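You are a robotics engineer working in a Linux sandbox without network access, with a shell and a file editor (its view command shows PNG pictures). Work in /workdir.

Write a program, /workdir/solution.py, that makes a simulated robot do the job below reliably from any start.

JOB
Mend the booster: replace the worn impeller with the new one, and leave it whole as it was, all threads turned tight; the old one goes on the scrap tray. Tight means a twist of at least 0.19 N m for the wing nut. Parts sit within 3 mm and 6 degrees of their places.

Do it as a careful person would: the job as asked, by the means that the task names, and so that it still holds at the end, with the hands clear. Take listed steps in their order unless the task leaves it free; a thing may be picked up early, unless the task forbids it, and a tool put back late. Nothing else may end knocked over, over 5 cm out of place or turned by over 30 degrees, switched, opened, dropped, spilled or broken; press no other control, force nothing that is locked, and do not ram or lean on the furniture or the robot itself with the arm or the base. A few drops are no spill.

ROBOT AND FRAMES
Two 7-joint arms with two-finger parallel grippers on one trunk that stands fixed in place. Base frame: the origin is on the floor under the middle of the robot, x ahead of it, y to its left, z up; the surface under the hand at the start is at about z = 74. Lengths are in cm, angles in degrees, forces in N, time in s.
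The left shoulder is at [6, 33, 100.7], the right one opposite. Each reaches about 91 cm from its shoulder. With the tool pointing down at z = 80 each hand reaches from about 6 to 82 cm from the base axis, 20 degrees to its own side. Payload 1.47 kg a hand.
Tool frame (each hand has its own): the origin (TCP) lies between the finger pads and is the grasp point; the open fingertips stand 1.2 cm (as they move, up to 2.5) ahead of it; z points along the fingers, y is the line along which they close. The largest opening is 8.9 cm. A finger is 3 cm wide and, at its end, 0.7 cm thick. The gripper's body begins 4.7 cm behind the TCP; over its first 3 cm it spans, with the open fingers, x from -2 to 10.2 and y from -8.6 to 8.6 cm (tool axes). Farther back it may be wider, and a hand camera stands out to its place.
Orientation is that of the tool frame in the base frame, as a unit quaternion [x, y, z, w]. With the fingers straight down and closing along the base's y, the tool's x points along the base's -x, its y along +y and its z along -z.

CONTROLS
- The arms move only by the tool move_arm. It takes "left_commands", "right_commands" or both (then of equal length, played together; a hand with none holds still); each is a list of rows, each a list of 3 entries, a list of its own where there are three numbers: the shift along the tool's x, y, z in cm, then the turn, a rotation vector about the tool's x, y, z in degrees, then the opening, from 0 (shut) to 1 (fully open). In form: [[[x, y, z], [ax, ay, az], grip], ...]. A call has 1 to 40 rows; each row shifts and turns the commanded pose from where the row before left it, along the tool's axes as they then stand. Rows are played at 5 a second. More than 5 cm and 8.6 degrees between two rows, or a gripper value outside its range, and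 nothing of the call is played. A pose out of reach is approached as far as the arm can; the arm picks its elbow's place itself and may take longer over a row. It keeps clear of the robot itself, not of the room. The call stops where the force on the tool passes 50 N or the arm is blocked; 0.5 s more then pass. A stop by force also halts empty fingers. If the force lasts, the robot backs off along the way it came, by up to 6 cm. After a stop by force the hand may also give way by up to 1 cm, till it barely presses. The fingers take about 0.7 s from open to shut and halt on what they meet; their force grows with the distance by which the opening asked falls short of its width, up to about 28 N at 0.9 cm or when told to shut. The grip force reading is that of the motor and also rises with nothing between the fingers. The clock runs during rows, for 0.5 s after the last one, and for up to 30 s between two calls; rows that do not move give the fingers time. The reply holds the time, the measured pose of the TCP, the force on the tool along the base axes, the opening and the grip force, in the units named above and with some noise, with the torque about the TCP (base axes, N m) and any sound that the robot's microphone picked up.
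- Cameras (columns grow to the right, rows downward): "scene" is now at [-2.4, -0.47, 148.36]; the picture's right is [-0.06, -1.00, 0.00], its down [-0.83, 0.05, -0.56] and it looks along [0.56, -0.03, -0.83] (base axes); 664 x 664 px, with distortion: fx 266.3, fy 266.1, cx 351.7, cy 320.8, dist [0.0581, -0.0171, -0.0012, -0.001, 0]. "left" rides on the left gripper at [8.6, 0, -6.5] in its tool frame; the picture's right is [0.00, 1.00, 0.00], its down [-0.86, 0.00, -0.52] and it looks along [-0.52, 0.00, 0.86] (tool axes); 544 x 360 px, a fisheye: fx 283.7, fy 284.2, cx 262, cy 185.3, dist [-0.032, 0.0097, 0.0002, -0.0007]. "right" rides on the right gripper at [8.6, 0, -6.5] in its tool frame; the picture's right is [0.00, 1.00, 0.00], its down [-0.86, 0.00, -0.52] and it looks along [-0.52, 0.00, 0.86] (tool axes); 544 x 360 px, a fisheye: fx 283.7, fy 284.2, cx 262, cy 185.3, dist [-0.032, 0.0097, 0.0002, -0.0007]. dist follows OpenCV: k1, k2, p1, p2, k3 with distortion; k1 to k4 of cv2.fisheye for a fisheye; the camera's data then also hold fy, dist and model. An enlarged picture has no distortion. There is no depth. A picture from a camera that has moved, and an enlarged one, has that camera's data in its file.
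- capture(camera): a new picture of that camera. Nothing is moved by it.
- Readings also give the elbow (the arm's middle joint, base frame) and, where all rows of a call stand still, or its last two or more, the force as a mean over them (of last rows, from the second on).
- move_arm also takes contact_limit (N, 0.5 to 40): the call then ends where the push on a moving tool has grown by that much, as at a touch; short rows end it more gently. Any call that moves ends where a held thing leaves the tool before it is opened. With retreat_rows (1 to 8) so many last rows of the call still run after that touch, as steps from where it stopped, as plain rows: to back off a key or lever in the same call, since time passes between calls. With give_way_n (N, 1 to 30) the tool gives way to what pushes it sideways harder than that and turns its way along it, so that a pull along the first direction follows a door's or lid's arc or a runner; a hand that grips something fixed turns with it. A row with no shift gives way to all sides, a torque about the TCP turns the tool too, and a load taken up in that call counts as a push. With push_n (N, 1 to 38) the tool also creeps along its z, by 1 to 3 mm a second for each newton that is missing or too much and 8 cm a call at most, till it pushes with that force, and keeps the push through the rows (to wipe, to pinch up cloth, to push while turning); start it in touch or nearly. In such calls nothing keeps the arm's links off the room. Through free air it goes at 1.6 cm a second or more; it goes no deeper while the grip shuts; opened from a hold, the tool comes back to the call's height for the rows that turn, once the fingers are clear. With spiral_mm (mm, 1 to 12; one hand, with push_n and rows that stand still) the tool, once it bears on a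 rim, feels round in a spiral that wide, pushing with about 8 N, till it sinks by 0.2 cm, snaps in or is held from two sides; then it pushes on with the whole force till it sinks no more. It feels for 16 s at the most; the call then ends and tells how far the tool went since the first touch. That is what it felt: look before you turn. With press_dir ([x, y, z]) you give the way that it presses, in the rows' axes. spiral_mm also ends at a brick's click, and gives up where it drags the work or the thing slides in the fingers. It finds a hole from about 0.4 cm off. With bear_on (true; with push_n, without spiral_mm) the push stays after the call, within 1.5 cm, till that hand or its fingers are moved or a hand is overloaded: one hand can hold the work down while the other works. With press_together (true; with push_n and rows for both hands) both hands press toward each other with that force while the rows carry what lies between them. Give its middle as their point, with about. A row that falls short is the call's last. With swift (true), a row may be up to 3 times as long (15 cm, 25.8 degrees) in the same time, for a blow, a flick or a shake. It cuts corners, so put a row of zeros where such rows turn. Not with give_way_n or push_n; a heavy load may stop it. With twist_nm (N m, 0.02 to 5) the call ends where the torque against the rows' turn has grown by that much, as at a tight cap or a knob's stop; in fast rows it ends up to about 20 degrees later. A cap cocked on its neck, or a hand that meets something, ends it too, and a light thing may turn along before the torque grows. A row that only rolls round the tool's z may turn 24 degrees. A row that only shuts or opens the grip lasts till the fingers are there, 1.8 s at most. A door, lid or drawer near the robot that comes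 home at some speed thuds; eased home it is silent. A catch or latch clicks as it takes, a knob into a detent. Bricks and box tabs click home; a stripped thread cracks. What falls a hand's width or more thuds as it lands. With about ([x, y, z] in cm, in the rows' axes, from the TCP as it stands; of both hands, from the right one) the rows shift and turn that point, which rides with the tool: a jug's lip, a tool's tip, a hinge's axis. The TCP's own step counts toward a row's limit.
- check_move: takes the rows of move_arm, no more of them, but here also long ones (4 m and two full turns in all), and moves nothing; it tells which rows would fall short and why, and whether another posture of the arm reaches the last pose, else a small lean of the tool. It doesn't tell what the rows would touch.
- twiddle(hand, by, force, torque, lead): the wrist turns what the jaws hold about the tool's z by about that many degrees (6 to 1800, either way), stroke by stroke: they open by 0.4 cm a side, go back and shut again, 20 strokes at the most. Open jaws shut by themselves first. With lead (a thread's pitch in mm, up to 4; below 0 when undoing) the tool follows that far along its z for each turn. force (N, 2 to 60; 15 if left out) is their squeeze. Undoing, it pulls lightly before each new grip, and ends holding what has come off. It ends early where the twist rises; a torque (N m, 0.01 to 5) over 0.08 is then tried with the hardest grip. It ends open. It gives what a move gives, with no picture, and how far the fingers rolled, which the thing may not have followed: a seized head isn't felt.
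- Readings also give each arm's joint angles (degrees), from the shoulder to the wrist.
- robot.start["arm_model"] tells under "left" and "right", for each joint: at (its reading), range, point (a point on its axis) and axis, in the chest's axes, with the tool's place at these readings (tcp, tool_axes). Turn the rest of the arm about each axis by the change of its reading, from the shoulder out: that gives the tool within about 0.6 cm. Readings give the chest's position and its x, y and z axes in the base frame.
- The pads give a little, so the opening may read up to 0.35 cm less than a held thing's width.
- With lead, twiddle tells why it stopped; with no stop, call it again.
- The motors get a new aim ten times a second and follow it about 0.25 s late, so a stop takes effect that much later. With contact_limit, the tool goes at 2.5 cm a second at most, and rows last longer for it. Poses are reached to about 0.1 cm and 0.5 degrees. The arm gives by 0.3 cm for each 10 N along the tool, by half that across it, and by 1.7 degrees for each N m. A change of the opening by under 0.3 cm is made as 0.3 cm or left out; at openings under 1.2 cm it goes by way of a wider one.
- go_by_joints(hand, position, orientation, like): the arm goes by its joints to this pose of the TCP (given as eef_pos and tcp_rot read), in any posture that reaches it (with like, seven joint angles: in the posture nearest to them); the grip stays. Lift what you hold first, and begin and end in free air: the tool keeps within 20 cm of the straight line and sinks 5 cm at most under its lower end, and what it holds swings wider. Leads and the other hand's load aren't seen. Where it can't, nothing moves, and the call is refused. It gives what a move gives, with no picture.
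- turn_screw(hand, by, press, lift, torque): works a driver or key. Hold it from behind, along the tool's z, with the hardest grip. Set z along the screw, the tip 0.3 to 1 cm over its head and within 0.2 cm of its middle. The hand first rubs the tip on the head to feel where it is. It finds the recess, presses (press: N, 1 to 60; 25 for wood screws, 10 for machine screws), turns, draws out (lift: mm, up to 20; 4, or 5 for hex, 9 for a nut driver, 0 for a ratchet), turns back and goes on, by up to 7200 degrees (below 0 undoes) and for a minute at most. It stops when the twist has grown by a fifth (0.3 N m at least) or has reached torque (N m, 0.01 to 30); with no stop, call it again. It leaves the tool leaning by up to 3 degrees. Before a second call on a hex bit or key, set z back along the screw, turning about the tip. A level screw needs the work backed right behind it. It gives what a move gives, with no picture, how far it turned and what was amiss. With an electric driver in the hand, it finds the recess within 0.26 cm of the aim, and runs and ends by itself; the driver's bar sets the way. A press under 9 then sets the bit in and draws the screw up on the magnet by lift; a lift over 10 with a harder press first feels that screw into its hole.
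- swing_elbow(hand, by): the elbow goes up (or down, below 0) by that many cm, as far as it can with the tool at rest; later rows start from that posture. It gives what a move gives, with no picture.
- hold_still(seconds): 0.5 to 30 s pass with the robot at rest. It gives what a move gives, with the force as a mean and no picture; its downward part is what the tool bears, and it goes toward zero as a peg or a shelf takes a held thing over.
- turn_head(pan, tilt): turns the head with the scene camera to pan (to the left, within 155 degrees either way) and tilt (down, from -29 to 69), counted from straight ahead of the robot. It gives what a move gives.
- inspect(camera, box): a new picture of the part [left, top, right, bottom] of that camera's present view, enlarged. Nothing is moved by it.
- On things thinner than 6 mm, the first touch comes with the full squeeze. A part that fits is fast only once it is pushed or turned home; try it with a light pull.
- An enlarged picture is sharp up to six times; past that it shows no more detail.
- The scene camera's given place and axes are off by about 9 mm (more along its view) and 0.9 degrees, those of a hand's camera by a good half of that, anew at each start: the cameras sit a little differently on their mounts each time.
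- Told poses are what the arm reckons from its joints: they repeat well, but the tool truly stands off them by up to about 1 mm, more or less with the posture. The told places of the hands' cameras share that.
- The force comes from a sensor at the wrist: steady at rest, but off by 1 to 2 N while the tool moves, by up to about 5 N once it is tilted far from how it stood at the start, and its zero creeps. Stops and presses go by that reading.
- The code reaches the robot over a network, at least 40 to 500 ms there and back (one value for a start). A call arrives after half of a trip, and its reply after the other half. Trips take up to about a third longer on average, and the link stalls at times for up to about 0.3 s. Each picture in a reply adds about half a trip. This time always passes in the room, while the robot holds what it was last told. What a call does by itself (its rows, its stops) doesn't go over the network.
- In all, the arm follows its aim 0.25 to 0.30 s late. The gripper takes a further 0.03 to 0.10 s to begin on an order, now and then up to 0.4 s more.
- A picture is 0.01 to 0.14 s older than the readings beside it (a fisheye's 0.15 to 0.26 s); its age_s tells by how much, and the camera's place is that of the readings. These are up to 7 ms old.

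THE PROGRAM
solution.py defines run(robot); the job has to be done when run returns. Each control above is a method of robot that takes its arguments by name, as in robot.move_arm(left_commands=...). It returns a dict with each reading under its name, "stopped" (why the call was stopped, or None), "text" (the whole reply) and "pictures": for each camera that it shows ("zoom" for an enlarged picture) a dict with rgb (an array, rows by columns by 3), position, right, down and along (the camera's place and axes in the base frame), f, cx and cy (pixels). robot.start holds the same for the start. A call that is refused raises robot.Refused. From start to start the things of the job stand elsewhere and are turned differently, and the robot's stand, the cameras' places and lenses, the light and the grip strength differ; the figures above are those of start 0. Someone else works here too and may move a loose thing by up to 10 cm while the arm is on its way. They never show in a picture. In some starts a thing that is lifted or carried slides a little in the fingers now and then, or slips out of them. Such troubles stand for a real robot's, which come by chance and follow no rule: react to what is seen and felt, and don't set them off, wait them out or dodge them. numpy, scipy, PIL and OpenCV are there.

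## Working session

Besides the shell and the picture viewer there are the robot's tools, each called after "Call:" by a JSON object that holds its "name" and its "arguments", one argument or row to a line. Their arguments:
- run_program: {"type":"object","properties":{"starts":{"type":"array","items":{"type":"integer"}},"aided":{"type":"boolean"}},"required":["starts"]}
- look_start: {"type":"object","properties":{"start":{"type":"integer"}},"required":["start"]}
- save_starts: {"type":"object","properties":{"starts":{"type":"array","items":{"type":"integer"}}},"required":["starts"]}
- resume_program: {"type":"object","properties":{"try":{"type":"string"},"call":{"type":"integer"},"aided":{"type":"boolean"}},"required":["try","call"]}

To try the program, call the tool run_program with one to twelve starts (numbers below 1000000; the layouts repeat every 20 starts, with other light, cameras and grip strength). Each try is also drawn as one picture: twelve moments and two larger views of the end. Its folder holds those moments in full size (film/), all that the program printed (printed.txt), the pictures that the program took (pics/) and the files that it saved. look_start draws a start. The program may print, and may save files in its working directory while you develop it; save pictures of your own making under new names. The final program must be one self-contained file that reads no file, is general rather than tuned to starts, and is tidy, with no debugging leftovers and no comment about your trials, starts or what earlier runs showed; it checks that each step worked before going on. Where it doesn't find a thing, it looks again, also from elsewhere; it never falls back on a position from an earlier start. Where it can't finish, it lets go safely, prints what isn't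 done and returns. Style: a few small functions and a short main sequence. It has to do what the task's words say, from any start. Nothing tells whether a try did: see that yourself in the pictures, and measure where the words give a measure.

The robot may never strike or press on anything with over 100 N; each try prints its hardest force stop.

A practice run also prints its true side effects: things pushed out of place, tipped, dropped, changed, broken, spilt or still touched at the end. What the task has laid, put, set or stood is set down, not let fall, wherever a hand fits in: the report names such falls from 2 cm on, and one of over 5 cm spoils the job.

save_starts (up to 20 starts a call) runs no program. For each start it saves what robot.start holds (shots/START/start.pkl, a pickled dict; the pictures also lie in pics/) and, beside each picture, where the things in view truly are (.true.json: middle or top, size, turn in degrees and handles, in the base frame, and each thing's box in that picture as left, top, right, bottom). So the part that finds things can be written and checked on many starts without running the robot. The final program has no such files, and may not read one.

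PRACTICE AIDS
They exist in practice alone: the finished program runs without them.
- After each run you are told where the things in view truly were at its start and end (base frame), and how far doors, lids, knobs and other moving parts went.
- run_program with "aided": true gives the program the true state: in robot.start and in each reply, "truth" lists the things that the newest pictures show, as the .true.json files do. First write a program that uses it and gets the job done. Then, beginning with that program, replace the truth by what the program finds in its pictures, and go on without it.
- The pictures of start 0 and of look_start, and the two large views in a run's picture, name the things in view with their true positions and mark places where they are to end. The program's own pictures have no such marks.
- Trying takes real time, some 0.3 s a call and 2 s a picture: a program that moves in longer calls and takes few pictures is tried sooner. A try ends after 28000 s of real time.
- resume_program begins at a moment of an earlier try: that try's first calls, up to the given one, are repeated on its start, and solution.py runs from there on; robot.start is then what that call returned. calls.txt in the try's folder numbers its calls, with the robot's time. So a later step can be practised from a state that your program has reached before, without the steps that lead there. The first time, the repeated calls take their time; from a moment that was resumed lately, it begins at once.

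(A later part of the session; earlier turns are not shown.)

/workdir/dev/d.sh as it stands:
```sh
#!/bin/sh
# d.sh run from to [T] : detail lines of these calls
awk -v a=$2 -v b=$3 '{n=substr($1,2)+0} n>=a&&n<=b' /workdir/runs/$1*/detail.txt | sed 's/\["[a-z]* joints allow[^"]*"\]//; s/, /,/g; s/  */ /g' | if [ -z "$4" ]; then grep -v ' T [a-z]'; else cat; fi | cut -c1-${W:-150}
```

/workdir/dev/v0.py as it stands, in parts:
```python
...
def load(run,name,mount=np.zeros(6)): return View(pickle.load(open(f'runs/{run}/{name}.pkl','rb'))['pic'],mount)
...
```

Call:
{"name": "run_program", "arguments": {
  "starts": [44,45,46,47,48,49,50,51,52,53,54,55]
}}

```text
start 44: the program ran to its end; ended at 980 s after 520 calls; force stops 1, the hardest at 50 N; side effects: none; picture: runs/028_start44/film.png
truly, at the start (base frame, cm): booster pump middle [40.2, -19.3, 82.2], turned -100.0 degrees; new impeller middle [45.7, -41.3, 75.6], turned -65.0 degrees; casing cover middle [40.0, -19.2, 90.8], turned -100.0 degrees; wing nut middle [41.2, -12.7, 90.3], turned -100.0 degrees; wing nut middle [38.9, -25.7, 90.3], turned -100.0 degrees; scrap tray middle [40.7, 23.3, 75.1], turned 36.0 degrees; spares tray middle [45.7, -41.3, 74.7], turned -65.0 degrees; pump leaflet middle [73.6, -0.1, 87.3], turned -88.0 degrees
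truly, at the end (base frame, cm): booster pump middle [40.2, -19.3, 82.2], turned -100.0 degrees; new impeller middle [40.0, -19.3, 88.0], turned 20.0 degrees; casing cover middle [40.0, -19.3, 90.8], turned -100.0 degrees; wing nut middle [41.2, -12.7, 90.3], turned -100.0 degrees; wing nut middle [38.9, -25.7, 90.3], turned -97.0 degrees; worn impeller middle [40.7, 23.3, 75.6], turned -91.0 degrees; scrap tray middle [40.7, 23.3, 75.1], turned 36.0 degrees; spares tray middle [49.5, -40.4, 74.7], turned -66.0 degrees
Setback: the left wing nut slipped out.
Setback: the left wing nut slipped out.
The booster is mended.
[128 276s] !! take_off the left wing nut slipped out
[143 312s] !! stand_up the left wing nut slipped out
[143 312s] !! take_off the left wing nut slipped out

start 45: the program ran to its end; ended at 778 s after 379 calls; force stops 0; side effects: none; picture: runs/028_start45/film.png
truly, at the start (base frame, cm): booster pump middle [50.0, -27.1, 82.2], turned -92.0 degrees; new impeller middle [38.4, -52.3, 75.6], turned -68.0 degrees; casing cover middle [49.8, -27.1, 90.8], turned -92.0 degrees; wing nut middle [50.0, -20.5, 90.3], turned -92.0 degrees; wing nut middle [49.6, -33.7, 90.3], turned -92.0 degrees; scrap tray middle [51.1, 14.0, 75.1], turned -139.0 degrees; spares tray middle [38.4, -52.3, 74.7], turned -68.0 degrees
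truly, at the end (base frame, cm): booster pump middle [50.0, -27.1, 82.2], turned -91.0 degrees; new impeller middle [49.8, -27.1, 88.0], turned -31.0 degrees; casing cover middle [49.8, -27.0, 90.8], turned -91.0 degrees; wing nut middle [49.9, -20.5, 90.3], turned -85.0 degrees; wing nut middle [49.7, -33.7, 90.3], turned -174.0 degrees; worn impeller middle [51.0, 13.8, 75.6], turned -45.0 degrees; scrap tray middle [51.1, 14.0, 75.1], turned -139.0 degrees; spares tray middle [38.5, -52.3, 74.7], turned -68.0 degrees
The booster is mended.

start 46: the program ran to its end; ended at 764 s after 389 calls; force stops 0; side effects: none; picture: runs/028_start46/film.png
truly, at the start (base frame, cm): booster pump middle [45.7, -28.1, 82.2], turned -84.0 degrees; new impeller middle [42.0, -49.9, 75.6], turned -83.0 degrees; casing cover middle [45.5, -28.1, 90.8], turned -84.0 degrees; wing nut middle [44.8, -21.6, 90.3], turned -84.0 degrees; wing nut middle [46.2, -34.7, 90.3], turned -84.0 degrees; scrap tray middle [45.9, 21.4, 75.1], turned -178.0 degrees
truly, at the end (base frame, cm): booster pump middle [45.6, -28.1, 82.2], turned -84.0 degrees; new impeller middle [45.5, -28.1, 88.0], turned -23.0 degrees; casing cover middle [45.4, -28.1, 90.8], turned -84.0 degrees; wing nut middle [44.7, -21.6, 90.3], turned -83.0 degrees; wing nut middle [46.2, -34.7, 90.3], turned -85.0 degrees; worn impeller middle [45.9, 21.2, 75.6], turned -30.0 degrees; scrap tray middle [45.9, 21.4, 75.1], turned -178.0 degrees; spares tray middle [42.0, -49.9, 74.7], turned -83.0 degrees
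The booster is mended.

start 47: the program ran to its end; ended at 944 s after 411 calls; force stops 0; side effects: none; picture: runs/028_start47/film.png
truly, at the start (base frame, cm): booster pump middle [44.0, -22.1, 82.2], turned -89.0 degrees; new impeller middle [50.1, -42.5, 75.6], turned -61.0 degrees; casing cover middle [43.8, -22.1, 90.8], turned -89.0 degrees; wing nut middle [43.7, -15.5, 90.3], turned -89.0 degrees; wing nut middle [43.9, -28.7, 90.3], turned -89.0 degrees; scrap tray middle [44.9, 29.7, 75.1], turned -10.0 degrees; spares tray middle [50.1, -42.5, 74.7], turned -61.0 degrees
truly, at the end (base frame, cm): booster pump middle [44.0, -22.1, 82.2], turned -89.0 degrees; casing cover middle [43.7, -22.2, 90.8], turned -89.0 degrees; wing nut middle [43.6, -15.5, 90.3], turned -88.0 degrees; wing nut middle [43.9, -28.7, 90.3], turned -91.0 degrees; worn impeller middle [45.0, 30.0, 75.6], turned 30.0 degrees; scrap tray middle [44.9, 29.7, 75.1], turned -10.0 degrees; spares tray middle [50.1, -42.5, 74.7], turned -61.0 degrees
The booster is mended.

start 48: the program ran to its end; ended at 777 s after 384 calls; force stops 0; side effects: none; picture: runs/028_start48/film.png
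truly, at the start (base frame, cm): booster pump middle [47.9, -24.3, 82.2], turned -74.0 degrees; new impeller middle [51.1, -45.9, 75.6], turned -87.0 degrees; casing cover middle [47.7, -24.3, 90.8], turned -74.0 degrees; wing nut middle [45.8, -18.0, 90.3], turned -74.0 degrees; wing nut middle [49.5, -30.7, 90.3], turned -74.0 degrees; scrap tray middle [48.3, 20.4, 75.1], turned 15.0 degrees
truly, at the end (base frame, cm): booster pump middle [47.9, -24.3, 82.2], turned -73.0 degrees; new impeller middle [47.7, -24.4, 88.0], turned -73.0 degrees; casing cover middle [47.8, -24.4, 90.8], turned -73.0 degrees; wing nut middle [45.8, -18.0, 90.3], turned -75.0 degrees; wing nut middle [49.6, -30.7, 90.3], turned -78.0 degrees; worn impeller middle [48.3, 20.5, 75.6], turned -44.0 degrees; scrap tray middle [48.3, 20.4, 75.1], turned 15.0 degrees; spares tray middle [51.1, -45.9, 74.7], turned -87.0 degrees
The booster is mended.

start 49: the program ran to its end; ended at 903 s after 444 calls; force stops 0; side effects: none; picture: runs/028_start49/film.png
truly, at the start (base frame, cm): booster pump middle [56.2, -25.2, 82.2], turned -81.0 degrees; new impeller middle [53.4, -45.2, 75.6], turned -94.0 degrees; casing cover middle [56.0, -25.3, 90.8], turned -81.0 degrees; wing nut middle [54.9, -18.8, 90.3], turned -81.0 degrees; wing nut middle [57.0, -31.8, 90.3], turned -81.0 degrees; scrap tray middle [55.9, 24.5, 75.1], turned -37.0 degrees
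truly, at the end (base frame, cm): booster pump middle [56.1, -25.3, 82.2], turned -82.0 degrees; new impeller middle [56.0, -25.3, 88.0], turned -82.0 degrees; casing cover middle [56.0, -25.3, 90.8], turned -81.0 degrees; wing nut middle [55.0, -18.8, 90.3], turned -85.0 degrees; wing nut middle [56.9, -31.8, 90.3], turned -82.0 degrees; worn impeller middle [55.8, 24.5, 75.6], turned 15.0 degrees; scrap tray middle [55.9, 24.5, 75.1], turned -37.0 degrees
Setback: the left wing nut slipped out.
The booster is mended.
[365 735s] !! line_up the left wing nut slipped out
[365 735s] !! put_on the left wing nut slipped out

start 50: the program ran to its end; ended at 885 s after 416 calls; force stops 0; side effects: none; picture: runs/028_start50/film.png
truly, at the start (base frame, cm): booster pump middle [43.8, -10.5, 82.2], turned -87.0 degrees; new impeller middle [32.2, -28.5, 75.6], turned -70.0 degrees; casing cover middle [43.6, -10.5, 90.8], turned -87.0 degrees; wing nut middle [43.3, -3.9, 90.3], turned -87.0 degrees; wing nut middle [43.9, -17.1, 90.3], turned -87.0 degrees; scrap tray middle [43.5, 33.2, 75.1], turned -58.0 degrees; spares tray middle [32.2, -28.5, 74.7], turned -70.0 degrees; pump leaflet middle [73.8, -9.4, 87.3], turned -82.0 degrees
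truly, at the end (base frame, cm): booster pump middle [43.7, -10.4, 82.2], turned -87.0 degrees; new impeller middle [43.5, -10.4, 88.0], turned -26.0 degrees; casing cover middle [43.5, -10.4, 90.8], turned -87.0 degrees; wing nut middle [43.2, -3.9, 90.3], turned -90.0 degrees; wing nut middle [43.9, -17.0, 90.3], turned -88.0 degrees; worn impeller middle [43.6, 33.2, 75.6], turned -30.0 degrees; scrap tray middle [43.5, 33.2, 75.1], turned -58.0 degrees; spares tray middle [32.2, -28.5, 74.7], turned -70.0 degrees
Setback: the jaws missed the diffuser.
The booster is mended.
[259 556s] !! grasp the jaws missed the diffuser
[259 556s] !! put_on the jaws missed the diffuser

start 51: the program ran to its end; ended at 1056 s after 449 calls; force stops 0; side effects: none; picture: runs/028_start51/film.png
truly, at the start (base frame, cm): booster pump middle [55.9, -21.1, 82.2], turned -93.0 degrees; new impeller middle [36.6, -27.8, 75.6], turned -70.0 degrees; casing cover middle [55.7, -21.1, 90.8], turned -93.0 degrees; wing nut middle [56.0, -14.5, 90.3], turned -93.0 degrees; wing nut middle [55.4, -27.7, 90.3], turned -93.0 degrees; scrap tray middle [52.1, 23.4, 75.1], turned 113.0 degrees; spares tray middle [36.6, -27.8, 74.7], turned -70.0 degrees
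truly, at the end (base frame, cm): booster pump middle [55.9, -21.1, 82.2], turned -92.0 degrees; new impeller middle [55.7, -21.1, 88.0], turned 27.0 degrees; casing cover middle [55.7, -21.1, 90.8], turned -92.0 degrees; wing nut middle [56.0, -14.5, 90.3], turned -99.0 degrees; wing nut middle [55.4, -27.7, 90.3], turned -104.0 degrees; worn impeller middle [52.4, 23.5, 75.6], turned -45.0 degrees; scrap tray middle [52.1, 23.4, 75.1], turned 113.0 degrees; spares tray middle [36.6, -27.8, 74.7], turned -70.0 degrees
Setback: the right wing nut does not catch its thread.
The booster is mended.
[316 745s] !! catch_thread the right wing nut does not catch its thread
[316 745s] !! put_on the right wing nut does not catch its thread

start 52: the program ran to its end; ended at 909 s after 420 calls; force stops 0; side effects: none; picture: runs/028_start52/film.png
truly, at the start (base frame, cm): booster pump middle [60.1, -24.2, 82.2], turned -72.0 degrees; new impeller middle [55.2, -43.5, 75.6], turned -93.0 degrees; casing cover middle [59.9, -24.3, 90.8], turned -72.0 degrees; wing nut middle [57.8, -18.0, 90.3], turned -72.0 degrees; wing nut middle [62.0, -30.6, 90.3], turned -72.0 degrees; scrap tray middle [63.2, 23.3, 75.1], turned 153.0 degrees
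truly, at the end (base frame, cm): booster pump middle [60.0, -24.2, 82.2], turned -71.0 degrees; new impeller middle [59.8, -24.3, 88.0], turned -11.0 degrees; casing cover middle [59.8, -24.2, 90.8], turned -71.0 degrees; wing nut middle [57.7, -18.0, 90.3], turned -127.0 degrees; wing nut middle [62.0, -30.5, 90.3], turned -73.0 degrees; worn impeller middle [63.3, 23.4, 75.6], turned -46.0 degrees; scrap tray middle [63.2, 23.3, 75.1], turned 153.0 degrees
The booster is mended.

start 53: the program ran to its end; ended at 784 s after 389 calls; force stops 0; side effects: none; picture: runs/028_start53/film.png
truly, at the start (base frame, cm): booster pump middle [39.8, -38.7, 82.2], turned -82.0 degrees; new impeller middle [36.9, -56.1, 75.6], turned -93.0 degrees; casing cover middle [39.6, -38.7, 90.8], turned -82.0 degrees; wing nut middle [38.6, -32.2, 90.3], turned -82.0 degrees; wing nut middle [40.6, -45.2, 90.3], turned -82.0 degrees; scrap tray middle [42.2, 2.0, 75.1], turned -115.0 degrees; spares tray middle [36.9, -56.1, 74.7], turned -93.0 degrees
truly, at the end (base frame, cm): booster pump middle [39.7, -38.6, 82.2], turned -81.0 degrees; new impeller middle [39.5, -38.6, 88.0], turned 39.0 degrees; casing cover middle [39.5, -38.7, 90.8], turned -81.0 degrees; wing nut middle [38.5, -32.1, 90.3], turned -76.0 degrees; wing nut middle [40.6, -45.2, 90.3], turned -84.0 degrees; worn impeller middle [42.1, 1.7, 75.6], turned -45.0 degrees; scrap tray middle [42.2, 2.0, 75.1], turned -115.0 degrees; spares tray middle [36.9, -56.1, 74.7], turned -93.0 degrees
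The booster is mended.

start 54: the program ran to its end; ended at 794 s after 403 calls; force stops 0; side effects: none; picture: runs/028_start54/film.png
truly, at the start (base frame, cm): booster pump middle [45.2, -23.5, 82.2], turned -85.0 degrees; new impeller middle [47.5, -42.4, 75.6], turned -85.0 degrees; casing cover middle [45.0, -23.5, 90.8], turned -85.0 degrees; wing nut middle [44.5, -17.0, 90.3], turned -85.0 degrees; wing nut middle [45.6, -30.1, 90.3], turned -85.0 degrees; scrap tray middle [43.6, 18.7, 75.1], turned -26.0 degrees; spares tray middle [47.5, -42.4, 74.7], turned -85.0 degrees
truly, at the end (base frame, cm): booster pump middle [45.2, -23.5, 82.2], turned -84.0 degrees; new impeller middle [45.0, -23.6, 88.0], turned -24.0 degrees; casing cover middle [45.0, -23.5, 90.8], turned -84.0 degrees; wing nut middle [44.3, -17.0, 90.3], turned -85.0 degrees; wing nut middle [45.7, -30.1, 90.3], turned 157.0 degrees; worn impeller middle [43.8, 18.6, 75.6], turned -30.0 degrees; scrap tray middle [43.6, 18.7, 75.1], turned -26.0 degrees; spares tray middle [47.5, -42.4, 74.7], turned -85.0 degrees
Setback: the jaws missed the right wing nut.
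The booster is mended.
[279 545s] !! grasp the jaws missed the right wing nut
[279 545s] !! put_on the jaws missed the right wing nut

start 55: the program ran to its end; ended at 901 s after 438 calls; force stops 1, the hardest at 50 N; side effects: none; picture: runs/028_start55/film.png
truly, at the start (base frame, cm): booster pump middle [54.2, -25.0, 82.2], turned -99.0 degrees; new impeller middle [53.9, -45.6, 75.6], turned -121.0 degrees; casing cover middle [54.0, -24.9, 90.8], turned -99.0 degrees; wing nut middle [55.0, -18.4, 90.3], turned -99.0 degrees; wing nut middle [52.9, -31.5, 90.3], turned -99.0 degrees; scrap tray middle [51.3, 23.1, 75.1], turned -145.0 degrees
truly, at the end (base frame, cm): booster pump middle [54.0, -24.9, 82.2], turned -100.0 degrees; new impeller middle [53.9, -24.9, 88.0], turned -100.0 degrees; casing cover middle [53.9, -24.9, 90.8], turned -100.0 degrees; wing nut middle [55.0, -18.4, 90.3], turned -100.0 degrees; wing nut middle [52.6, -31.4, 90.3], turned -93.0 degrees; worn impeller middle [51.6, 23.2, 75.6], turned -45.0 degrees; scrap tray middle [51.3, 23.1, 75.1], turned -145.0 degrees
Setback: the jaws missed the cover.
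The booster is mended.
[299 605s] !! grasp the jaws missed the cover
[299 605s] !! put_on the jaws missed the cover
```

```bash
cd /workdir; cp -r src old/src_v6; for s in 44 55; do grep "passed its limit" runs/028_start$s/brief.txt | cut -c1-110; done; W=165 dev/d.sh 028_start44 126 175 | head -90
```

```text
[353 655s]   r 1  [40.05, -19.2, 90.19] [-0.1, -0.5] h50.4 F [0.9, 0.7, 1.1] T [0.07, 0.08, 0.02] w 2.0 27.6 J
[259 536s]   r 1  [53.91, -24.88, 90.24] [0.0, -0.2] h-9.8 F [-0.1, 0.2, 0.8] T [-0.1, -0.05, 0.01] w 1.99 28.
[126 273s] r 1 [41.15,-12.71,94.07] [-0.2,0.1] h120.3 F [0.3,0.3,-0.2] T [-0.06,0.04,0.01] w 1.6 27.4 J7 -91.4 
[126 273s] -> 1.0
[126 273s] free_spot left wing nut wall 689
[127 273s] -> [46.5,0.75,74.0] [0.0,0.0] h0.0
[128 276s] r 21 [45.21,-2.21,100.14] [0.1,-0.1] h61.8 F [0.4,0.1,0.5] T [0.0,0.06,0.01] w 0.0 22.3 J7 -23.0 ['heard: thud','stopped in row 10 (right hand): the held 
[128 276s] !! take_off the left wing nut slipped out
[128 276s] recover wall 694
[130 278s] r 4 [45.23,-2.2,106.02] [-0.1,-0.1] h61.8 F [0.1,0.3,-0.1] T [-0.05,0.02,0.01] w 8.88 0.1 J7 -23.1 
[131 281s] r 8 [40.0,-19.32,105.99] [0.0,0.2] h21.9 F [0.2,0.2,-0.1] T [-0.04,0.03,0.01] w 8.88 0.1 J7 -2.1 
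[132 281s] find COVER pic 14 0.88 [40.0,-19.28,88.5] [-0.0,0.0] h-9.3 d [-0.0,0.0,-0.0] [-0.0,0.0,0.7]
[132 281s] take_off left wing nut wall 703
[132 281s] grasp left wing nut wall 703
[133 286s] r 8 [45.24,-2.12,105.93] [0.1,0.2] h38.2 F [0.2,0.1,0.1] T [-0.02,0.04,0.0] w 8.88 0.0 J7 0.8 
[134 286s] find NUT pic 15 0.35 [54.73,-5.7,74.0] [0.0,0.0] h174.3 d [-1.41,10.05,0.0] [0.0,0.0,-67.3]
[136 286s] find FALLEN_NUT pic 17 0.67 [53.47,-6.07,74.0] [-0.0,0.0] h93.0 d [0.19,-0.21,-0.0] [0.0,0.0,-148.6]
[137 293s] r 9 [53.4,-5.08,100.01] [-0.0,0.0] h93.2 F [0.1,0.2,0.0] T [-0.02,0.02,0.01] w 5.0 0.0 J7 -59.7 
[138 301s] r 8 {'contact_limit': 10} [53.43,-5.07,82.62] [-0.0,0.0] h93.2 F [0.1,0.2,0.1] T [-0.04,0.02,0.01] w 5.0 0.1 J7 -56.7 
[139 301s] find FALLEN_NUT pic 18 0.84 [53.3,-6.18,73.8] [11.4,-0.3] h95.6 d [-0.1,0.18,-0.2] [11.4,-0.0,2.6]
[140 308s] r 16 {'contact_limit': 6} [53.21,-5.15,76.25] [-0.0,-0.2] h95.6 F [-0.9,0.1,4.4] T [-0.1,0.12,0.01] w 5.0 0.2 J7 -57.2 
[141 310s] r 1 [53.22,-5.14,76.45] [-0.0,0.0] h95.6 F [-0.7,-0.2,7.8] T [-0.09,0.21,0.0] w 3.48 28.4 J7 -57.2 
[141 310s] -> 0.0
[141 310s] stand_up wall 741
[141 310s] free_spot left wing nut wall 741
[142 310s] -> [65.0,-44.25,74.0] [0.0,0.0] h0.0
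[143 312s] r 33 [53.12,-5.24,93.19] [-0.0,0.0] h95.5 F [0.3,-0.1,-0.1] T [0.01,0.04,0.01] w 0.0 22.3 J7 -43.0 ['stopped in row 6 (right hand): the held thing left th
[143 312s] !! stand_up the left wing nut slipped out
[143 312s] !! take_off the left wing nut slipped out
[143 312s] recover wall 746
[144 315s] r 7 [53.16,-5.25,99.24] [-0.0,0.0] h95.6 F [-0.1,0.2,-0.2] T [-0.03,-0.01,0.0] w 1.0 0.0 J7 -45.8 
[146 318s] r 5 [53.1,-5.24,105.97] [-0.1,-0.1] h95.6 F [0.2,0.2,0.1] T [-0.04,0.03,0.0] w 8.88 0.0 J7 -59.6 
[147 321s] r 11 [40.0,-19.2,105.92] [0.0,0.2] h22.0 F [0.3,0.0,0.1] T [0.0,0.04,0.01] w 8.88 0.1 J7 -8.6 
[148 321s] find COVER pic 20 0.89 [39.97,-19.28,88.5] [-0.0,0.0] h-9.4 d [-0.03,-0.01,-0.0] [-0.0,0.0,-0.1]
[148 321s] take_off left wing nut wall 756
[148 321s] grasp left wing nut wall 756
[149 326s] r 8 [53.31,-7.27,105.95] [-0.3,-0.2] h28.2 F [0.2,0.1,0.0] T [-0.01,0.03,0.01] w 8.88 0.0 J7 5.6 
[150 326s] find NUT pic 21 0.30 [59.86,-15.14,74.0] [0.0,0.0] h-169.7 d [-5.78,8.46,-0.0] [0.0,0.0,4.8]
[152 326s] find FALLEN_NUT pic 23 0.66 [59.62,-14.49,73.58] [-21.6,1.8] h148.1 d [-0.12,0.0,-0.42] [-20.2,8.8,-36.7]
[153 334s] r 12 [59.65,-14.55,82.61] [-0.2,0.3] h12.9 F [0.3,0.2,0.0] T [-0.03,0.05,0.01] w 5.0 0.1 J7 16.8 
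[154 334s] find FALLEN_NUT pic 24 0.86 [59.48,-14.33,73.75] [-17.4,0.3] h149.3 d [0.21,-0.06,-0.25] [-17.4,0.2,1.3]
[155 341s] r 16 {'contact_limit': 6} [59.41,-14.35,76.28] [-0.0,-0.1] h14.3 F [0.3,0.3,0.2] T [-0.03,0.04,0.01] w 5.0 0.1 J7 17.9 ['stopped in row 16 (right hand): t
[156 342s] r 2 [59.37,-14.36,76.58] [-0.0,-0.2] h14.3 F [0.3,0.1,0.0] T [-0.02,0.04,0.01] w 5.0 0.1 J7 17.8 
[157 343s] r 1 [59.38,-14.36,76.59] [-0.0,-0.2] h14.3 F [0.2,0.1,0.2] T [-0.01,0.02,0.01] w 3.0 28.1 J7 17.8 
[157 343s] -> 1.0
[157 343s] free_spot left wing nut wall 790
[158 343s] -> [52.75,-2.25,74.0] [0.0,0.0] h0.0
[159 348s] r 22 [52.68,-2.32,80.64] [0.2,-0.2] h29.9 F [0.2,0.0,-0.2] T [-0.01,0.03,0.01] w 3.0 27.6 J7 16.7 
[159 348s] lower wall 801
[160 350s] r 6 [52.69,-2.3,78.73] [0.2,-0.2] h29.9 F [0.1,0.1,0.0] T [-0.01,0.02,0.01] w 3.0 27.8 J7 17.5 
[161 354s] r 20 {'contact_limit': 2.5} [52.72,-2.3,76.59] [0.2,-0.2] h29.9 F [0.5,-0.2,0.3] T [-0.01,0.08,0.01] w 3.0 27.7 J7 18.4 ['stopped in row 18 (right hand): 
[162 355s] r 1 [52.73,-2.29,76.59] [0.2,-0.3] h29.9 F [-0.3,0.3,3.4] T [-0.04,0.1,0.0] w 3.0 27.7 J7 18.4 
[163 356s] r 1 [52.73,-2.29,76.59] [0.2,-0.2] h29.9 F [0.5,0.1,0.4] T [-0.02,0.06,0.01] w 3.0 28.0 J7 18.4 
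[164 358s] r 7 [52.6,-2.25,82.58] [-0.0,-0.6] h29.9 F [0.4,0.0,0.0] T [-0.01,0.05,0.01] w 3.96 0.1 J7 16.1 
[164 358s] grasp left wing nut wall 816
[165 361s] r 10 [52.71,-2.13,106.06] [-0.2,0.1] h33.6 F [0.0,0.2,0.2] T [-0.03,0.0,0.01] w 8.88 0.0 J7 6.6 
[166 361s] find NUT pic 26 0.31 [52.12,-2.46,74.0] [-0.0,0.0] h168.7 d [0.61,0.4,0.0] [-0.0,0.0,3.8]
[168 361s] find FALLEN_NUT pic 28 0.72 [52.8,-2.56,73.2] [-12.2,-0.7] h164.3 d [0.18,0.11,-0.8] [-12.2,-0.7,-0.8]
[169 371s] r 18 [51.8,-2.31,99.91] [-0.2,0.3] h164.4 F [0.1,0.2,0.0] T [-0.04,0.02,0.01] w 5.0 0.2 J7 -118.3 
[170 379s] r 8 {'contact_limit': 10} [51.8,-2.34,82.58] [-0.3,0.2] h164.4 F [0.2,0.4,0.0] T [-0.06,0.04,0.01] w 5.0 0.2 J7 -110.9 
[171 379s] find FALLEN_NUT pic 29 0.85 [52.99,-2.36,73.92] [-14.5,0.4] h158.8 d [-0.13,-0.24,-0.08] [-14.5,1.1,-5.3]
[172 386s] r 16 {'contact_limit': 6} [52.09,-1.98,76.26] [0.1,0.0] h159.1 F [0.2,-0.1,0.7] T [0.0,0.04,0.01] w 5.0 0.1 J7 -102.3 ['stopped in row 16 (right hand): th
[173 387s] r 2 [52.09,-1.97,76.57] [0.1,0.0] h159.1 F [0.2,0.2,0.1] T [-0.03,0.03,0.0] w 5.0 0.0 J7 -102.4 
[174 388s] r 1 [52.3,-1.84,77.27] [0.1,0.4] h159.1 F [-0.3,-1.1,11.2] T [-0.14,0.03,-0.01] w 1.48 27.9 J7 -102.4 
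[174 388s] -> 0.0
[174 388s] stand_up wall 857
[174 388s] free_spot left wing nut wall 857
[175 388s] -> [65.0,-44.25,74.0] [0.0,0.0] h0.0
```

```bash
cd /workdir; W=165 dev/d.sh 028_start44 176 192 | head -40; grep "find IMPELLER" runs/028_start44/brief.txt | cut -c1-100
```

```text
[176 397s] r 40 [63.5,-44.15,80.67] [0.1,-64.6] h-15.0 F [0.2,-1.3,-1.7] T [0.03,-0.19,0.17] w 1.48 28.4 J7 -36.9 
[176 397s] lower wall 877
[177 399s] r 5 [63.5,-44.09,78.85] [-1.1,-64.7] h-13.8 F [0.4,-1.5,-1.7] T [0.05,-0.17,0.19] w 1.48 28.2 J7 -37.0 
[178 405s] r 20 {'contact_limit': 2.5} [63.53,-44.01,78.37] [-1.1,-65.3] h-13.8 F [-0.1,-1.3,-2.0] T [0.02,-0.23,0.18] w 1.48 28.4 J7 -36.2 ['the right forearm leant
[179 405s] r 1 [63.55,-44.03,78.24] [-1.0,-65.4] h-13.7 F [0.5,-1.4,-1.7] T [0.03,-0.17,0.18] w 1.48 28.4 J7 -36.2 ['hardest press of base,trunk or arm so far: 57 N'
[180 406s] r 1 [63.54,-44.04,78.0] [-1.0,-65.4] h-13.7 F [0.2,-1.6,-1.9] T [0.04,-0.21,0.22] w 1.48 27.8 J7 -36.2 ['hardest press of base,trunk or arm so far: 57 N',
[181 407s] r 1 [63.55,-44.02,77.76] [-1.0,-65.4] h-13.7 F [0.5,-1.6,-2.0] T [0.04,-0.2,0.21] w 1.48 27.8 J7 -36.1 ['hardest press of base,trunk or arm so far: 57 N',
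[182 408s] r 1 [63.55,-44.02,77.65] [-1.0,-65.4] h-13.7 F [0.2,-1.7,-1.9] T [0.05,-0.21,0.23] w 1.48 27.8 J7 -36.1 ['hardest press of base,trunk or arm so far: 57 N'
[183 409s] r 1 [63.58,-44.03,77.44] [-1.0,-65.4] h-13.7 F [0.3,-1.6,-1.7] T [0.05,-0.18,0.22] w 1.48 28.6 J7 -36.1 ['hardest press of base,trunk or arm so far: 57 N'
[184 410s] r 1 [63.56,-44.01,77.33] [-1.0,-65.4] h-13.7 F [0.1,-1.6,-1.8] T [0.04,-0.2,0.22] w 1.48 27.8 J7 -36.0 ['hardest press of base,trunk or arm so far: 57 N',
[185 410s] r 1 [63.55,-44.03,77.13] [-1.0,-65.4] h-13.7 F [0.6,-1.4,-1.6] T [0.04,-0.15,0.18] w 1.48 28.2 J7 -36.0 ['hardest press of base,trunk or arm so far: 57 N'
[186 411s] r 1 [63.55,-44.0,76.9] [-1.3,-64.8] h-14.1 F [0.3,-1.6,-1.9] T [0.04,-0.2,0.21] w 1.48 27.2 J7 -36.1 ['the right forearm leant on something,up to 9 N','ha
[187 412s] r 1 [63.6,-43.91,77.2] [-1.0,-65.7] h-14.2 F [0.2,-1.7,-1.8] T [0.05,-0.19,0.23] w 1.48 28.3 J7 -35.9 ['the right forearm leant on something,up to 32 N','
[188 413s] r 1 [63.73,-43.54,77.28] [-0.8,-65.9] h-13.7 F [0.3,-1.4,-1.9] T [0.04,-0.2,0.19] w 1.48 27.3 J7 -35.9 ['the right forearm leant on something,up to 51 N',
[189 414s] r 1 [63.76,-43.65,77.13] [-0.6,-65.4] h-14.0 F [0.1,-1.4,-1.7] T [0.04,-0.19,0.19] w 1.48 27.8 J7 -35.8 ['the right forearm leant on something,up to 49 N'
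[190 414s] r 1 [63.94,-43.71,77.34] [-1.0,-65.9] h-13.6 F [0.3,-1.4,-2.0] T [0.03,-0.21,0.18] w 1.48 27.9 J7 -35.8 ['the right forearm leant on something,up to 56 N'
[191 415s] r 1 [63.94,-43.71,77.42] [-1.0,-66.0] h-13.6 F [0.5,-1.6,-1.9] T [0.04,-0.19,0.21] w 1.48 27.4 J7 -35.8 ['the right forearm leant on something,up to 28 N'
[192 416s] r 1 [64.0,-43.81,77.31] [-1.4,-65.9] h-13.6 F [0.3,-1.4,-1.7] T [0.03,-0.19,0.19] w 1.48 28.4 J7 -35.9 ['the right forearm leant on something,up to 38 N',
[15 49s]    find IMPELLER pic 7 0.98 [45.72, -41.37, 74.4] [0.0, 0.0] h25.2 d [0.72, 0.38, -0.0] [0.
[301 576s]    find IMPELLER pic 45 0.93 [40.01, -19.25, 86.8] [-0.0, 0.0] h-9.5 d [-0.01, 0.01, 0.0]
[321 610s]    find IMPELLER pic 47 1.00 [40.73, 23.15, 74.4] [-0.0, 0.0] h-2.5 d [0.01, -0.08, 0.0] 
[325 617s]    find IMPELLER pic 49 0.96 [49.52, -40.49, 74.4] [0.0, 0.0] h24.5 d [3.81, -0.82, 0.0] 
[327 621s]    find IMPELLER pic 50 0.87 [49.53, -40.45, 74.4] [-0.0, 0.0] h23.9 d [0.03, 0.03, -0.0]
[368 668s]    find IMPELLER pic 53 0.95 [40.02, -19.31, 86.8] [0.0, 0.0] h110.9 d [-0.05, -0.01, 0.0
```

View /workdir/runs/028_start44/film.png

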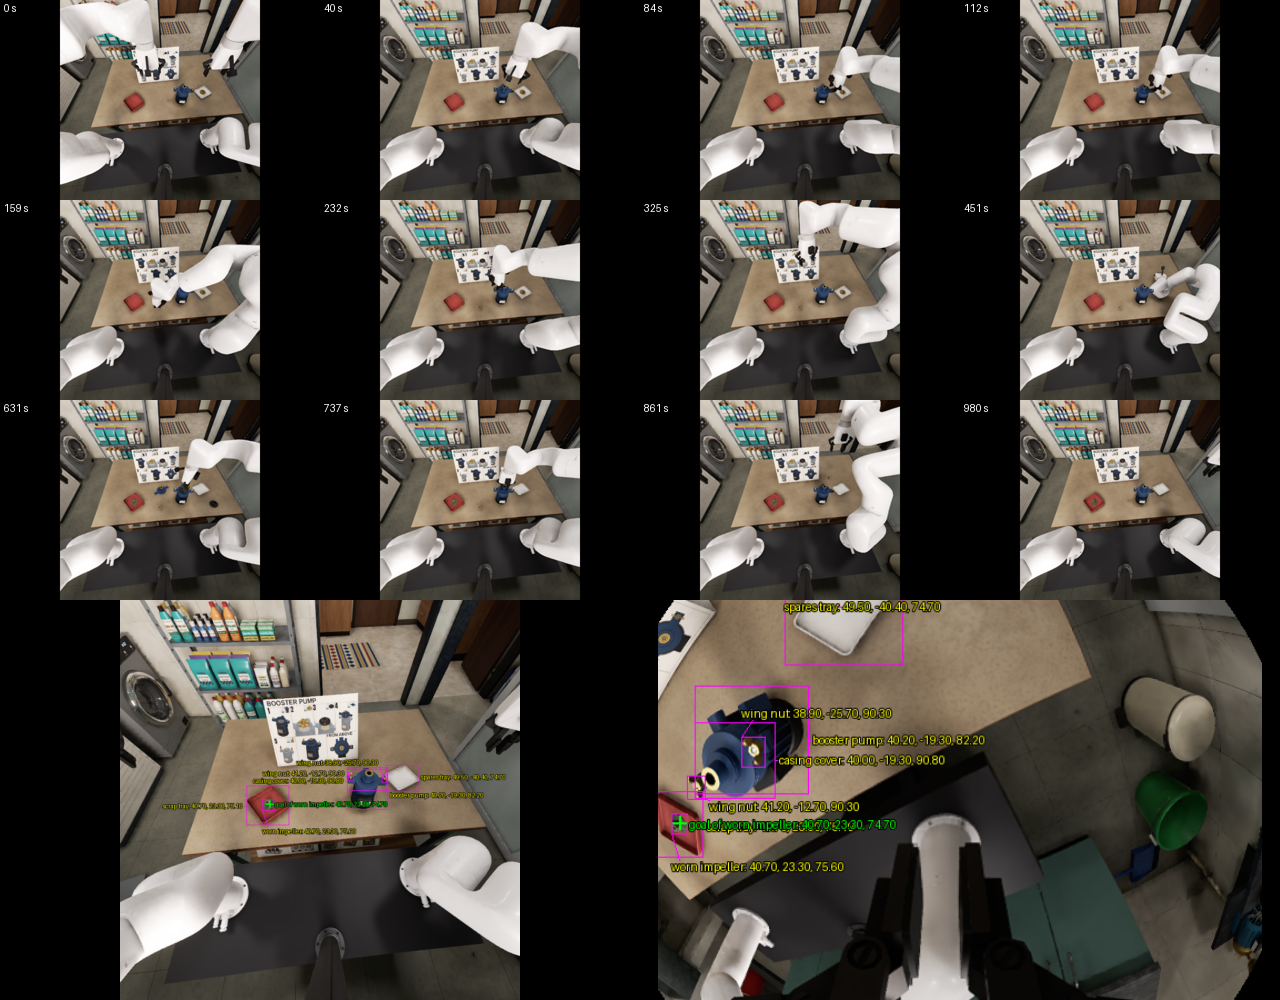

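```bash
cd /workdir; grep -E "^\[(178|186|193|200|205|210) " runs/028_start44/detail.txt | sed 's/.*J7//' | cut -c1-520; grep -l "leant" runs/*/detail.txt; grep "hardest press" runs/028_start44/detail.txt | tail -1 | sed 's/.*J7//' | cut -c1-200; W=130 dev/d.sh 028_start44 193 250 | awk 'NR%6==0 || !/ r 1 /' | head -40
```

```text
 -36.2 ['the right forearm leant on something, up to 58 N', 'hardest press of base, trunk or arm so far: 57 N', 'stops so far: 1', 'stopped in row 20 (right hand): the arm was blocked (forearm on something outside); the commanded pose is now ']
 -36.1 ['the right forearm leant on something, up to 9 N', 'hardest press of base, trunk or arm so far: 57 N', 'stops so far: 1']
 -36.0 ['the right forearm leant on something, up to 45 N', 'hardest press of base, trunk or arm so far: 57 N', 'stops so far: 2']
 -35.6 ['the right forearm leant on something, up to 56 N', 'hardest press of base, trunk or arm so far: 59 N', 'stops so far: 3']
 -35.5 ['the right forearm leant on something, up to 55 N', 'hardest press of base, trunk or arm so far: 59 N', 'stops so far: 4']
 -35.5 ['the right forearm leant on something, up to 45 N', 'hardest press of base, trunk or arm so far: 66 N', 'stops so far: 5']
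runs/018_start0/detail.txt
runs/028_start44/detail.txt
 32.7 ['hardest press of base, trunk or arm so far: 66 N', 'stops so far: 10, the hardest at 50 N']
[198 421s] r 1 [64.32,-43.7,77.1] [-0.5,-65.4] h-14.7 F [0.3,-1.7,-1.9] T [0.04,-0.21,0.22] w 1.48 27.9 J7 -35.6 ['the right forea
[204 427s] r 1 [64.75,-43.42,77.27] [-0.7,-65.8] h-14.3 F [0.3,-1.6,-1.8] T [0.05,-0.19,0.21] w 1.48 27.7 J7 -35.5 ['the right for
[210 432s] r 1 [65.1,-43.39,77.1] [-0.7,-65.4] h-14.5 F [0.4,-1.7,-1.8] T [0.05,-0.17,0.22] w 1.48 28.0 J7 -35.5 ['the right forea
[216 437s] r 1 [65.5,-43.29,77.22] [-1.3,-65.7] h-13.8 F [0.7,-1.5,-1.6] T [0.04,-0.13,0.19] w 1.48 27.5 J7 -35.5 ['the right fore
[222 442s] r 1 [65.94,-42.94,77.31] [-1.2,-65.9] h-13.4 F [0.3,-1.3,-1.8] T [0.03,-0.19,0.18] w 1.48 27.5 J7 -35.4 ['the right for
[228 447s] r 1 [66.35,-42.74,77.36] [-0.6,-66.2] h-14.0 F [0.4,-1.5,-1.4] T [0.05,-0.14,0.2] w 1.48 27.5 J7 -35.1 ['the right fore
[234 453s] r 1 [66.77,-42.75,77.17] [-1.2,-65.7] h-13.7 F [0.3,-1.6,-1.8] T [0.05,-0.19,0.22] w 1.48 27.8 J7 -35.3 ['the right for
[240 460s] r 7 [66.93,-42.87,82.96] [-1.3,-65.5] h-13.7 F [0.3,-1.7,-1.8] T [0.04,-0.22,0.23] w 2.48 0.1 J7 -36.0 ['the right fore
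[240 460s] grasp left wing nut wall 1022
[241 464s] r 16 [67.48,-42.79,106.01] [0.0,-1.5] h-9.3 F [0.2,0.0,-0.1] T [0.01,0.03,0.02] w 8.84 0.0 J7 -12.2 ['hardest press of 
[242 464s] find NUT pic 31 0.72 [67.38,-42.92,74.0] [0.0,-0.0] h5.4 d [-0.23,1.03,-0.0] [-0.0,-0.0,-69.2]
[243 470s] r 11 [67.32,-42.89,82.74] [0.2,0.2] h5.6 F [0.3,0.0,0.2] T [0.0,0.04,0.02] w 2.44 0.1 J7 -32.9 ['hardest press of base,
[244 470s] find NUT pic 32 0.85 [67.33,-42.87,74.0] [0.0,-0.0] h5.0 d [-0.04,0.05,-0.0] [0.0,-0.0,-0.4]
[245 475s] r 14 {'contact_limit': 6} [67.35,-42.89,76.78] [0.2,0.2] h5.0 F [0.1,0.2,0.3] T [-0.02,0.02,0.02] w 2.44 0.0 J7 -33.9 [
[246 476s] -> 0.0
[246 476s] free_spot left wing nut wall 1043
[247 476s] -> [65.0,-32.25,74.0] [0.0,0.0] h0.0
[248 481s] r 21 [65.0,-32.29,80.75] [0.2,0.2] h-0.1 F [0.3,0.1,-0.1] T [-0.01,0.04,0.02] w 1.6 27.7 J7 -18.2 ['hardest press of ba
[248 481s] lower wall 1053
[249 482s] r 5 [65.04,-32.31,78.93] [0.2,0.2] h-0.1 F [0.3,-0.2,0.1] T [0.03,0.05,0.02] w 1.6 28.0 J7 -18.8 ['hardest press of bas
[250 486s] r 20 {'contact_limit': 2.5} [65.07,-32.3,76.76] [0.2,0.2] h-0.1 F [0.4,0.0,0.4] T [0.02,0.05,0.02] w 1.6 28.2 J7 -20.3 
```

```bash
cd /workdir; python3 - <<'EOF'
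import pickle, numpy as np
s=pickle.load(open('shots/4/start.pkl','rb'))
m=s['arm_model']['right']
for k,v in m.items(): print(k, np.round(v,2).tolist())
print(s['right_joint angles'], s['right_elbow'], s['chest position'])
EOF
ls runs/028_start44/film; grep -n "elbow" dev/*.py | head -5; cat runs/020_start0/printed.txt | cut -c1-200 | head -30
```

```text
at [73.85, -41.26, -41.26, 123.26, -25.8, 90.13, -139.63]
range [[-175.0, 175.0], [-116.0, 118.0], [-175.0, 175.0], [-3.0, 181.0], [-175.0, 175.0], [-95.0, 178.0], [-175.0, 175.0]]
point [[6.0, -33.0, 0.0], [6.0, -33.0, 0.0], [0.62, -51.56, 22.02], [4.77, -49.67, 24.63], [33.04, -30.06, 31.69], [33.04, -30.06, 31.69], [38.83, -25.14, 21.99]]
axis [[0.0, 0.0, 1.0], [-0.96, 0.28, 0.0], [-0.18, -0.63, 0.75], [-0.58, 0.69, 0.43], [0.76, 0.65, 0.0], [-0.65, 0.76, -0.0], [0.0, -0.0, -1.0]]
00_0s.png
01_40s.png
02_84s.png
03_112s.png
04_159s.png
05_232s.png
06_325s.png
07_451s.png
08_631s.png
09_737s.png
10_861s.png
11_980s.png
dev/x2.py:3:    def J(): return arm.read('joint angles').round().astype(int).tolist(), arm.read('elbow').round().astype(int).tolist()
dev/x2.py:12:                _say(xy, w, 'stuck', J()); arm.reply = robot.swing_elbow(hand='right', by=30); arm.aim = arm.pose; _say(J(), arm.reply['text'][-200:]); arm.face(upright(*xy)); _say(J())
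dev/x2.py:13:    arm.reply = robot.swing_elbow(hand='right', by=30); _say(J(), arm.reply['text'][-200:])
dev/x2.py:14:    arm.reply = robot.swing_elbow(hand='right', by=30); _say(J(), arm.reply['text'][-200:])
Traceback (most recent call last):
  File "<stdin>", line 4, in <module>
numpy._core._exceptions._UFuncOutputCastingError: Cannot cast ufunc 'multiply' output from dtype('float64') to dtype('bool') with casting rule 'same_kind'
```

```bash
cd /workdir; python3 -c "
from PIL import Image
i=Image.open('runs/028_start44/film/07_451s.png'); print(i.size)
w=i.size[0]
i.crop((int(w*.45),int(w*.25),w,int(w*.8))).resize((900,900),Image.LANCZOS).save('/tmp/c44.png')"; grep "leant" runs/018_start0/detail.txt | cut -c1-230 | head -5; cat runs/020_start0/brief.txt | grep -v "  r " | cut -c1-200 | head -30
```

```text
(640, 400)
[112 247s]   r 11  [54.35, -65.44, 106.18] [0.3, -0.0] h-34.0 F [-0.5, -0.5, -0.3] T [0.08, -0.07, 0.0] w 8.87 0.1 J7 -5.6 ['the right wrist leant on something, up to 30 N', 'stops so far: 1', 'stopped in row 11 (right hand): the 
[113 248s]   r 3  [54.36, -65.44, 106.18] [0.3, -0.0] h-34.0 F [-0.3, -0.5, -0.3] T [0.09, -0.05, -0.01] w 8.87 0.1 J7 -5.7 ['the right wrist leant on something, up to 12 N', 'stops so far: 1']
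[114 252s]   r 13  [47.63, -19.96, 106.06] [0.3, -0.1] h17.2 F [-0.2, -0.9, 0.1] T [0.15, -0.03, -0.01] w 8.87 0.1 J7 -0.5 ['the right wrist leant on something, up to 11 N', 'stops so far: 1']
[143 314s]   r 11  [54.38, -65.5, 106.15] [0.0, 0.3] h-33.9 F [-0.3, -0.4, -0.8] T [0.06, -0.04, 0.0] w 8.87 0.1 J7 -7.2 ['the right wrist leant on something, up to 38 N', 'stops so far: 2', 'stopped in row 11 (right hand): the ar
[144 315s]   r 3  [54.33, -65.46, 106.1] [0.0, 0.3] h-33.9 F [-0.5, -0.5, -0.6] T [0.08, -0.07, 0.01] w 8.87 0.0 J7 -7.3 ['the right wrist leant on something, up to 7 N', 'stops so far: 2']
[5 190s] (36, -42) -60 [0.1, -0.41, 0.91] every row is in reach
[6 190s] (36, -42) -30 [0.29, -0.31, 0.91] every row is in reach
[7 190s] (36, -42) 0 [0.4, -0.12, 0.91] right hand would fall short: row 1 (row 1: the arm can't take that pose from this posture; short by 4.1 cm and 10.0 degrees; no clear posture reaches 
[8 190s] (36, -42) 30 [0.41, 0.1, 0.91] every row is in reach
[9 190s] (36, -42) 60 [0.31, 0.29, 0.91] every row is in reach
[11 192s] (50, -45) -60 [0.11, -0.41, 0.91] every row is in reach
[12 192s] (50, -45) -30 [0.3, -0.3, 0.91] every row is in reach
[13 192s] (50, -45) 0 [0.41, -0.11, 0.91] every row is in reach
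[14 192s] (50, -45) 30 [0.41, 0.11, 0.91] every row is in reach
[15 192s] (50, -45) 60 [0.3, 0.3, 0.91] every row is in reach
[17 194s] (64, -36) -60 [0.19, -0.38, 0.91] every row is in reach
[18 194s] (64, -36) -30 [0.35, -0.23, 0.91] every row is in reach
[19 194s] (64, -36) 0 [0.42, -0.02, 0.91] every row is in reach
[20 194s] (64, -36) 30 [0.38, 0.19, 0.91] every row is in reach
[21 194s] (64, -36) 60 [0.23, 0.35, 0.91] every row is in reach
[23 198s] (42, 0) -60 [0.4, -0.13, 0.91] every row is in reach
[24 198s] (42, 0) -30 [0.41, 0.09, 0.91] every row is in reach
[25 198s] (42, 0) 0 [0.31, 0.29, 0.91] every row is in reach
[26 198s] (42, 0) 30 [0.13, 0.4, 0.91] every row is in reach
[27 198s] (42, 0) 60 [-0.09, 0.41, 0.91] every row is in reach
[29 200s] (55, -5) -60 [0.37, -0.21, 0.91] every row is in reach
[30 200s] (55, -5) -30 [0.42, -0.0, 0.91] every row is in reach
[31 200s] (55, -5) 0 [0.37, 0.21, 0.91] every row is in reach
[32 200s] (55, -5) 30 [0.21, 0.37, 0.91] every row is in reach
[33 200s] (55, -5) 60 [0.0, 0.42, 0.91] every row is in reach
[35 203s] (32, 5) -60 [0.42, -0.03, 0.91] every row is in reach
[36 203s] (32, 5) -30 [0.38, 0.18, 0.91] every row is in reach
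[37 203s] (32, 5) 0 [0.24, 0.35, 0.91] every row is in reach
[38 203s] (32, 5) 30 [0.03, 0.42, 0.91] every row is in reach
[39 203s] (32, 5) 60 [-0.18, 0.38, 0.91] every row is in reach
```

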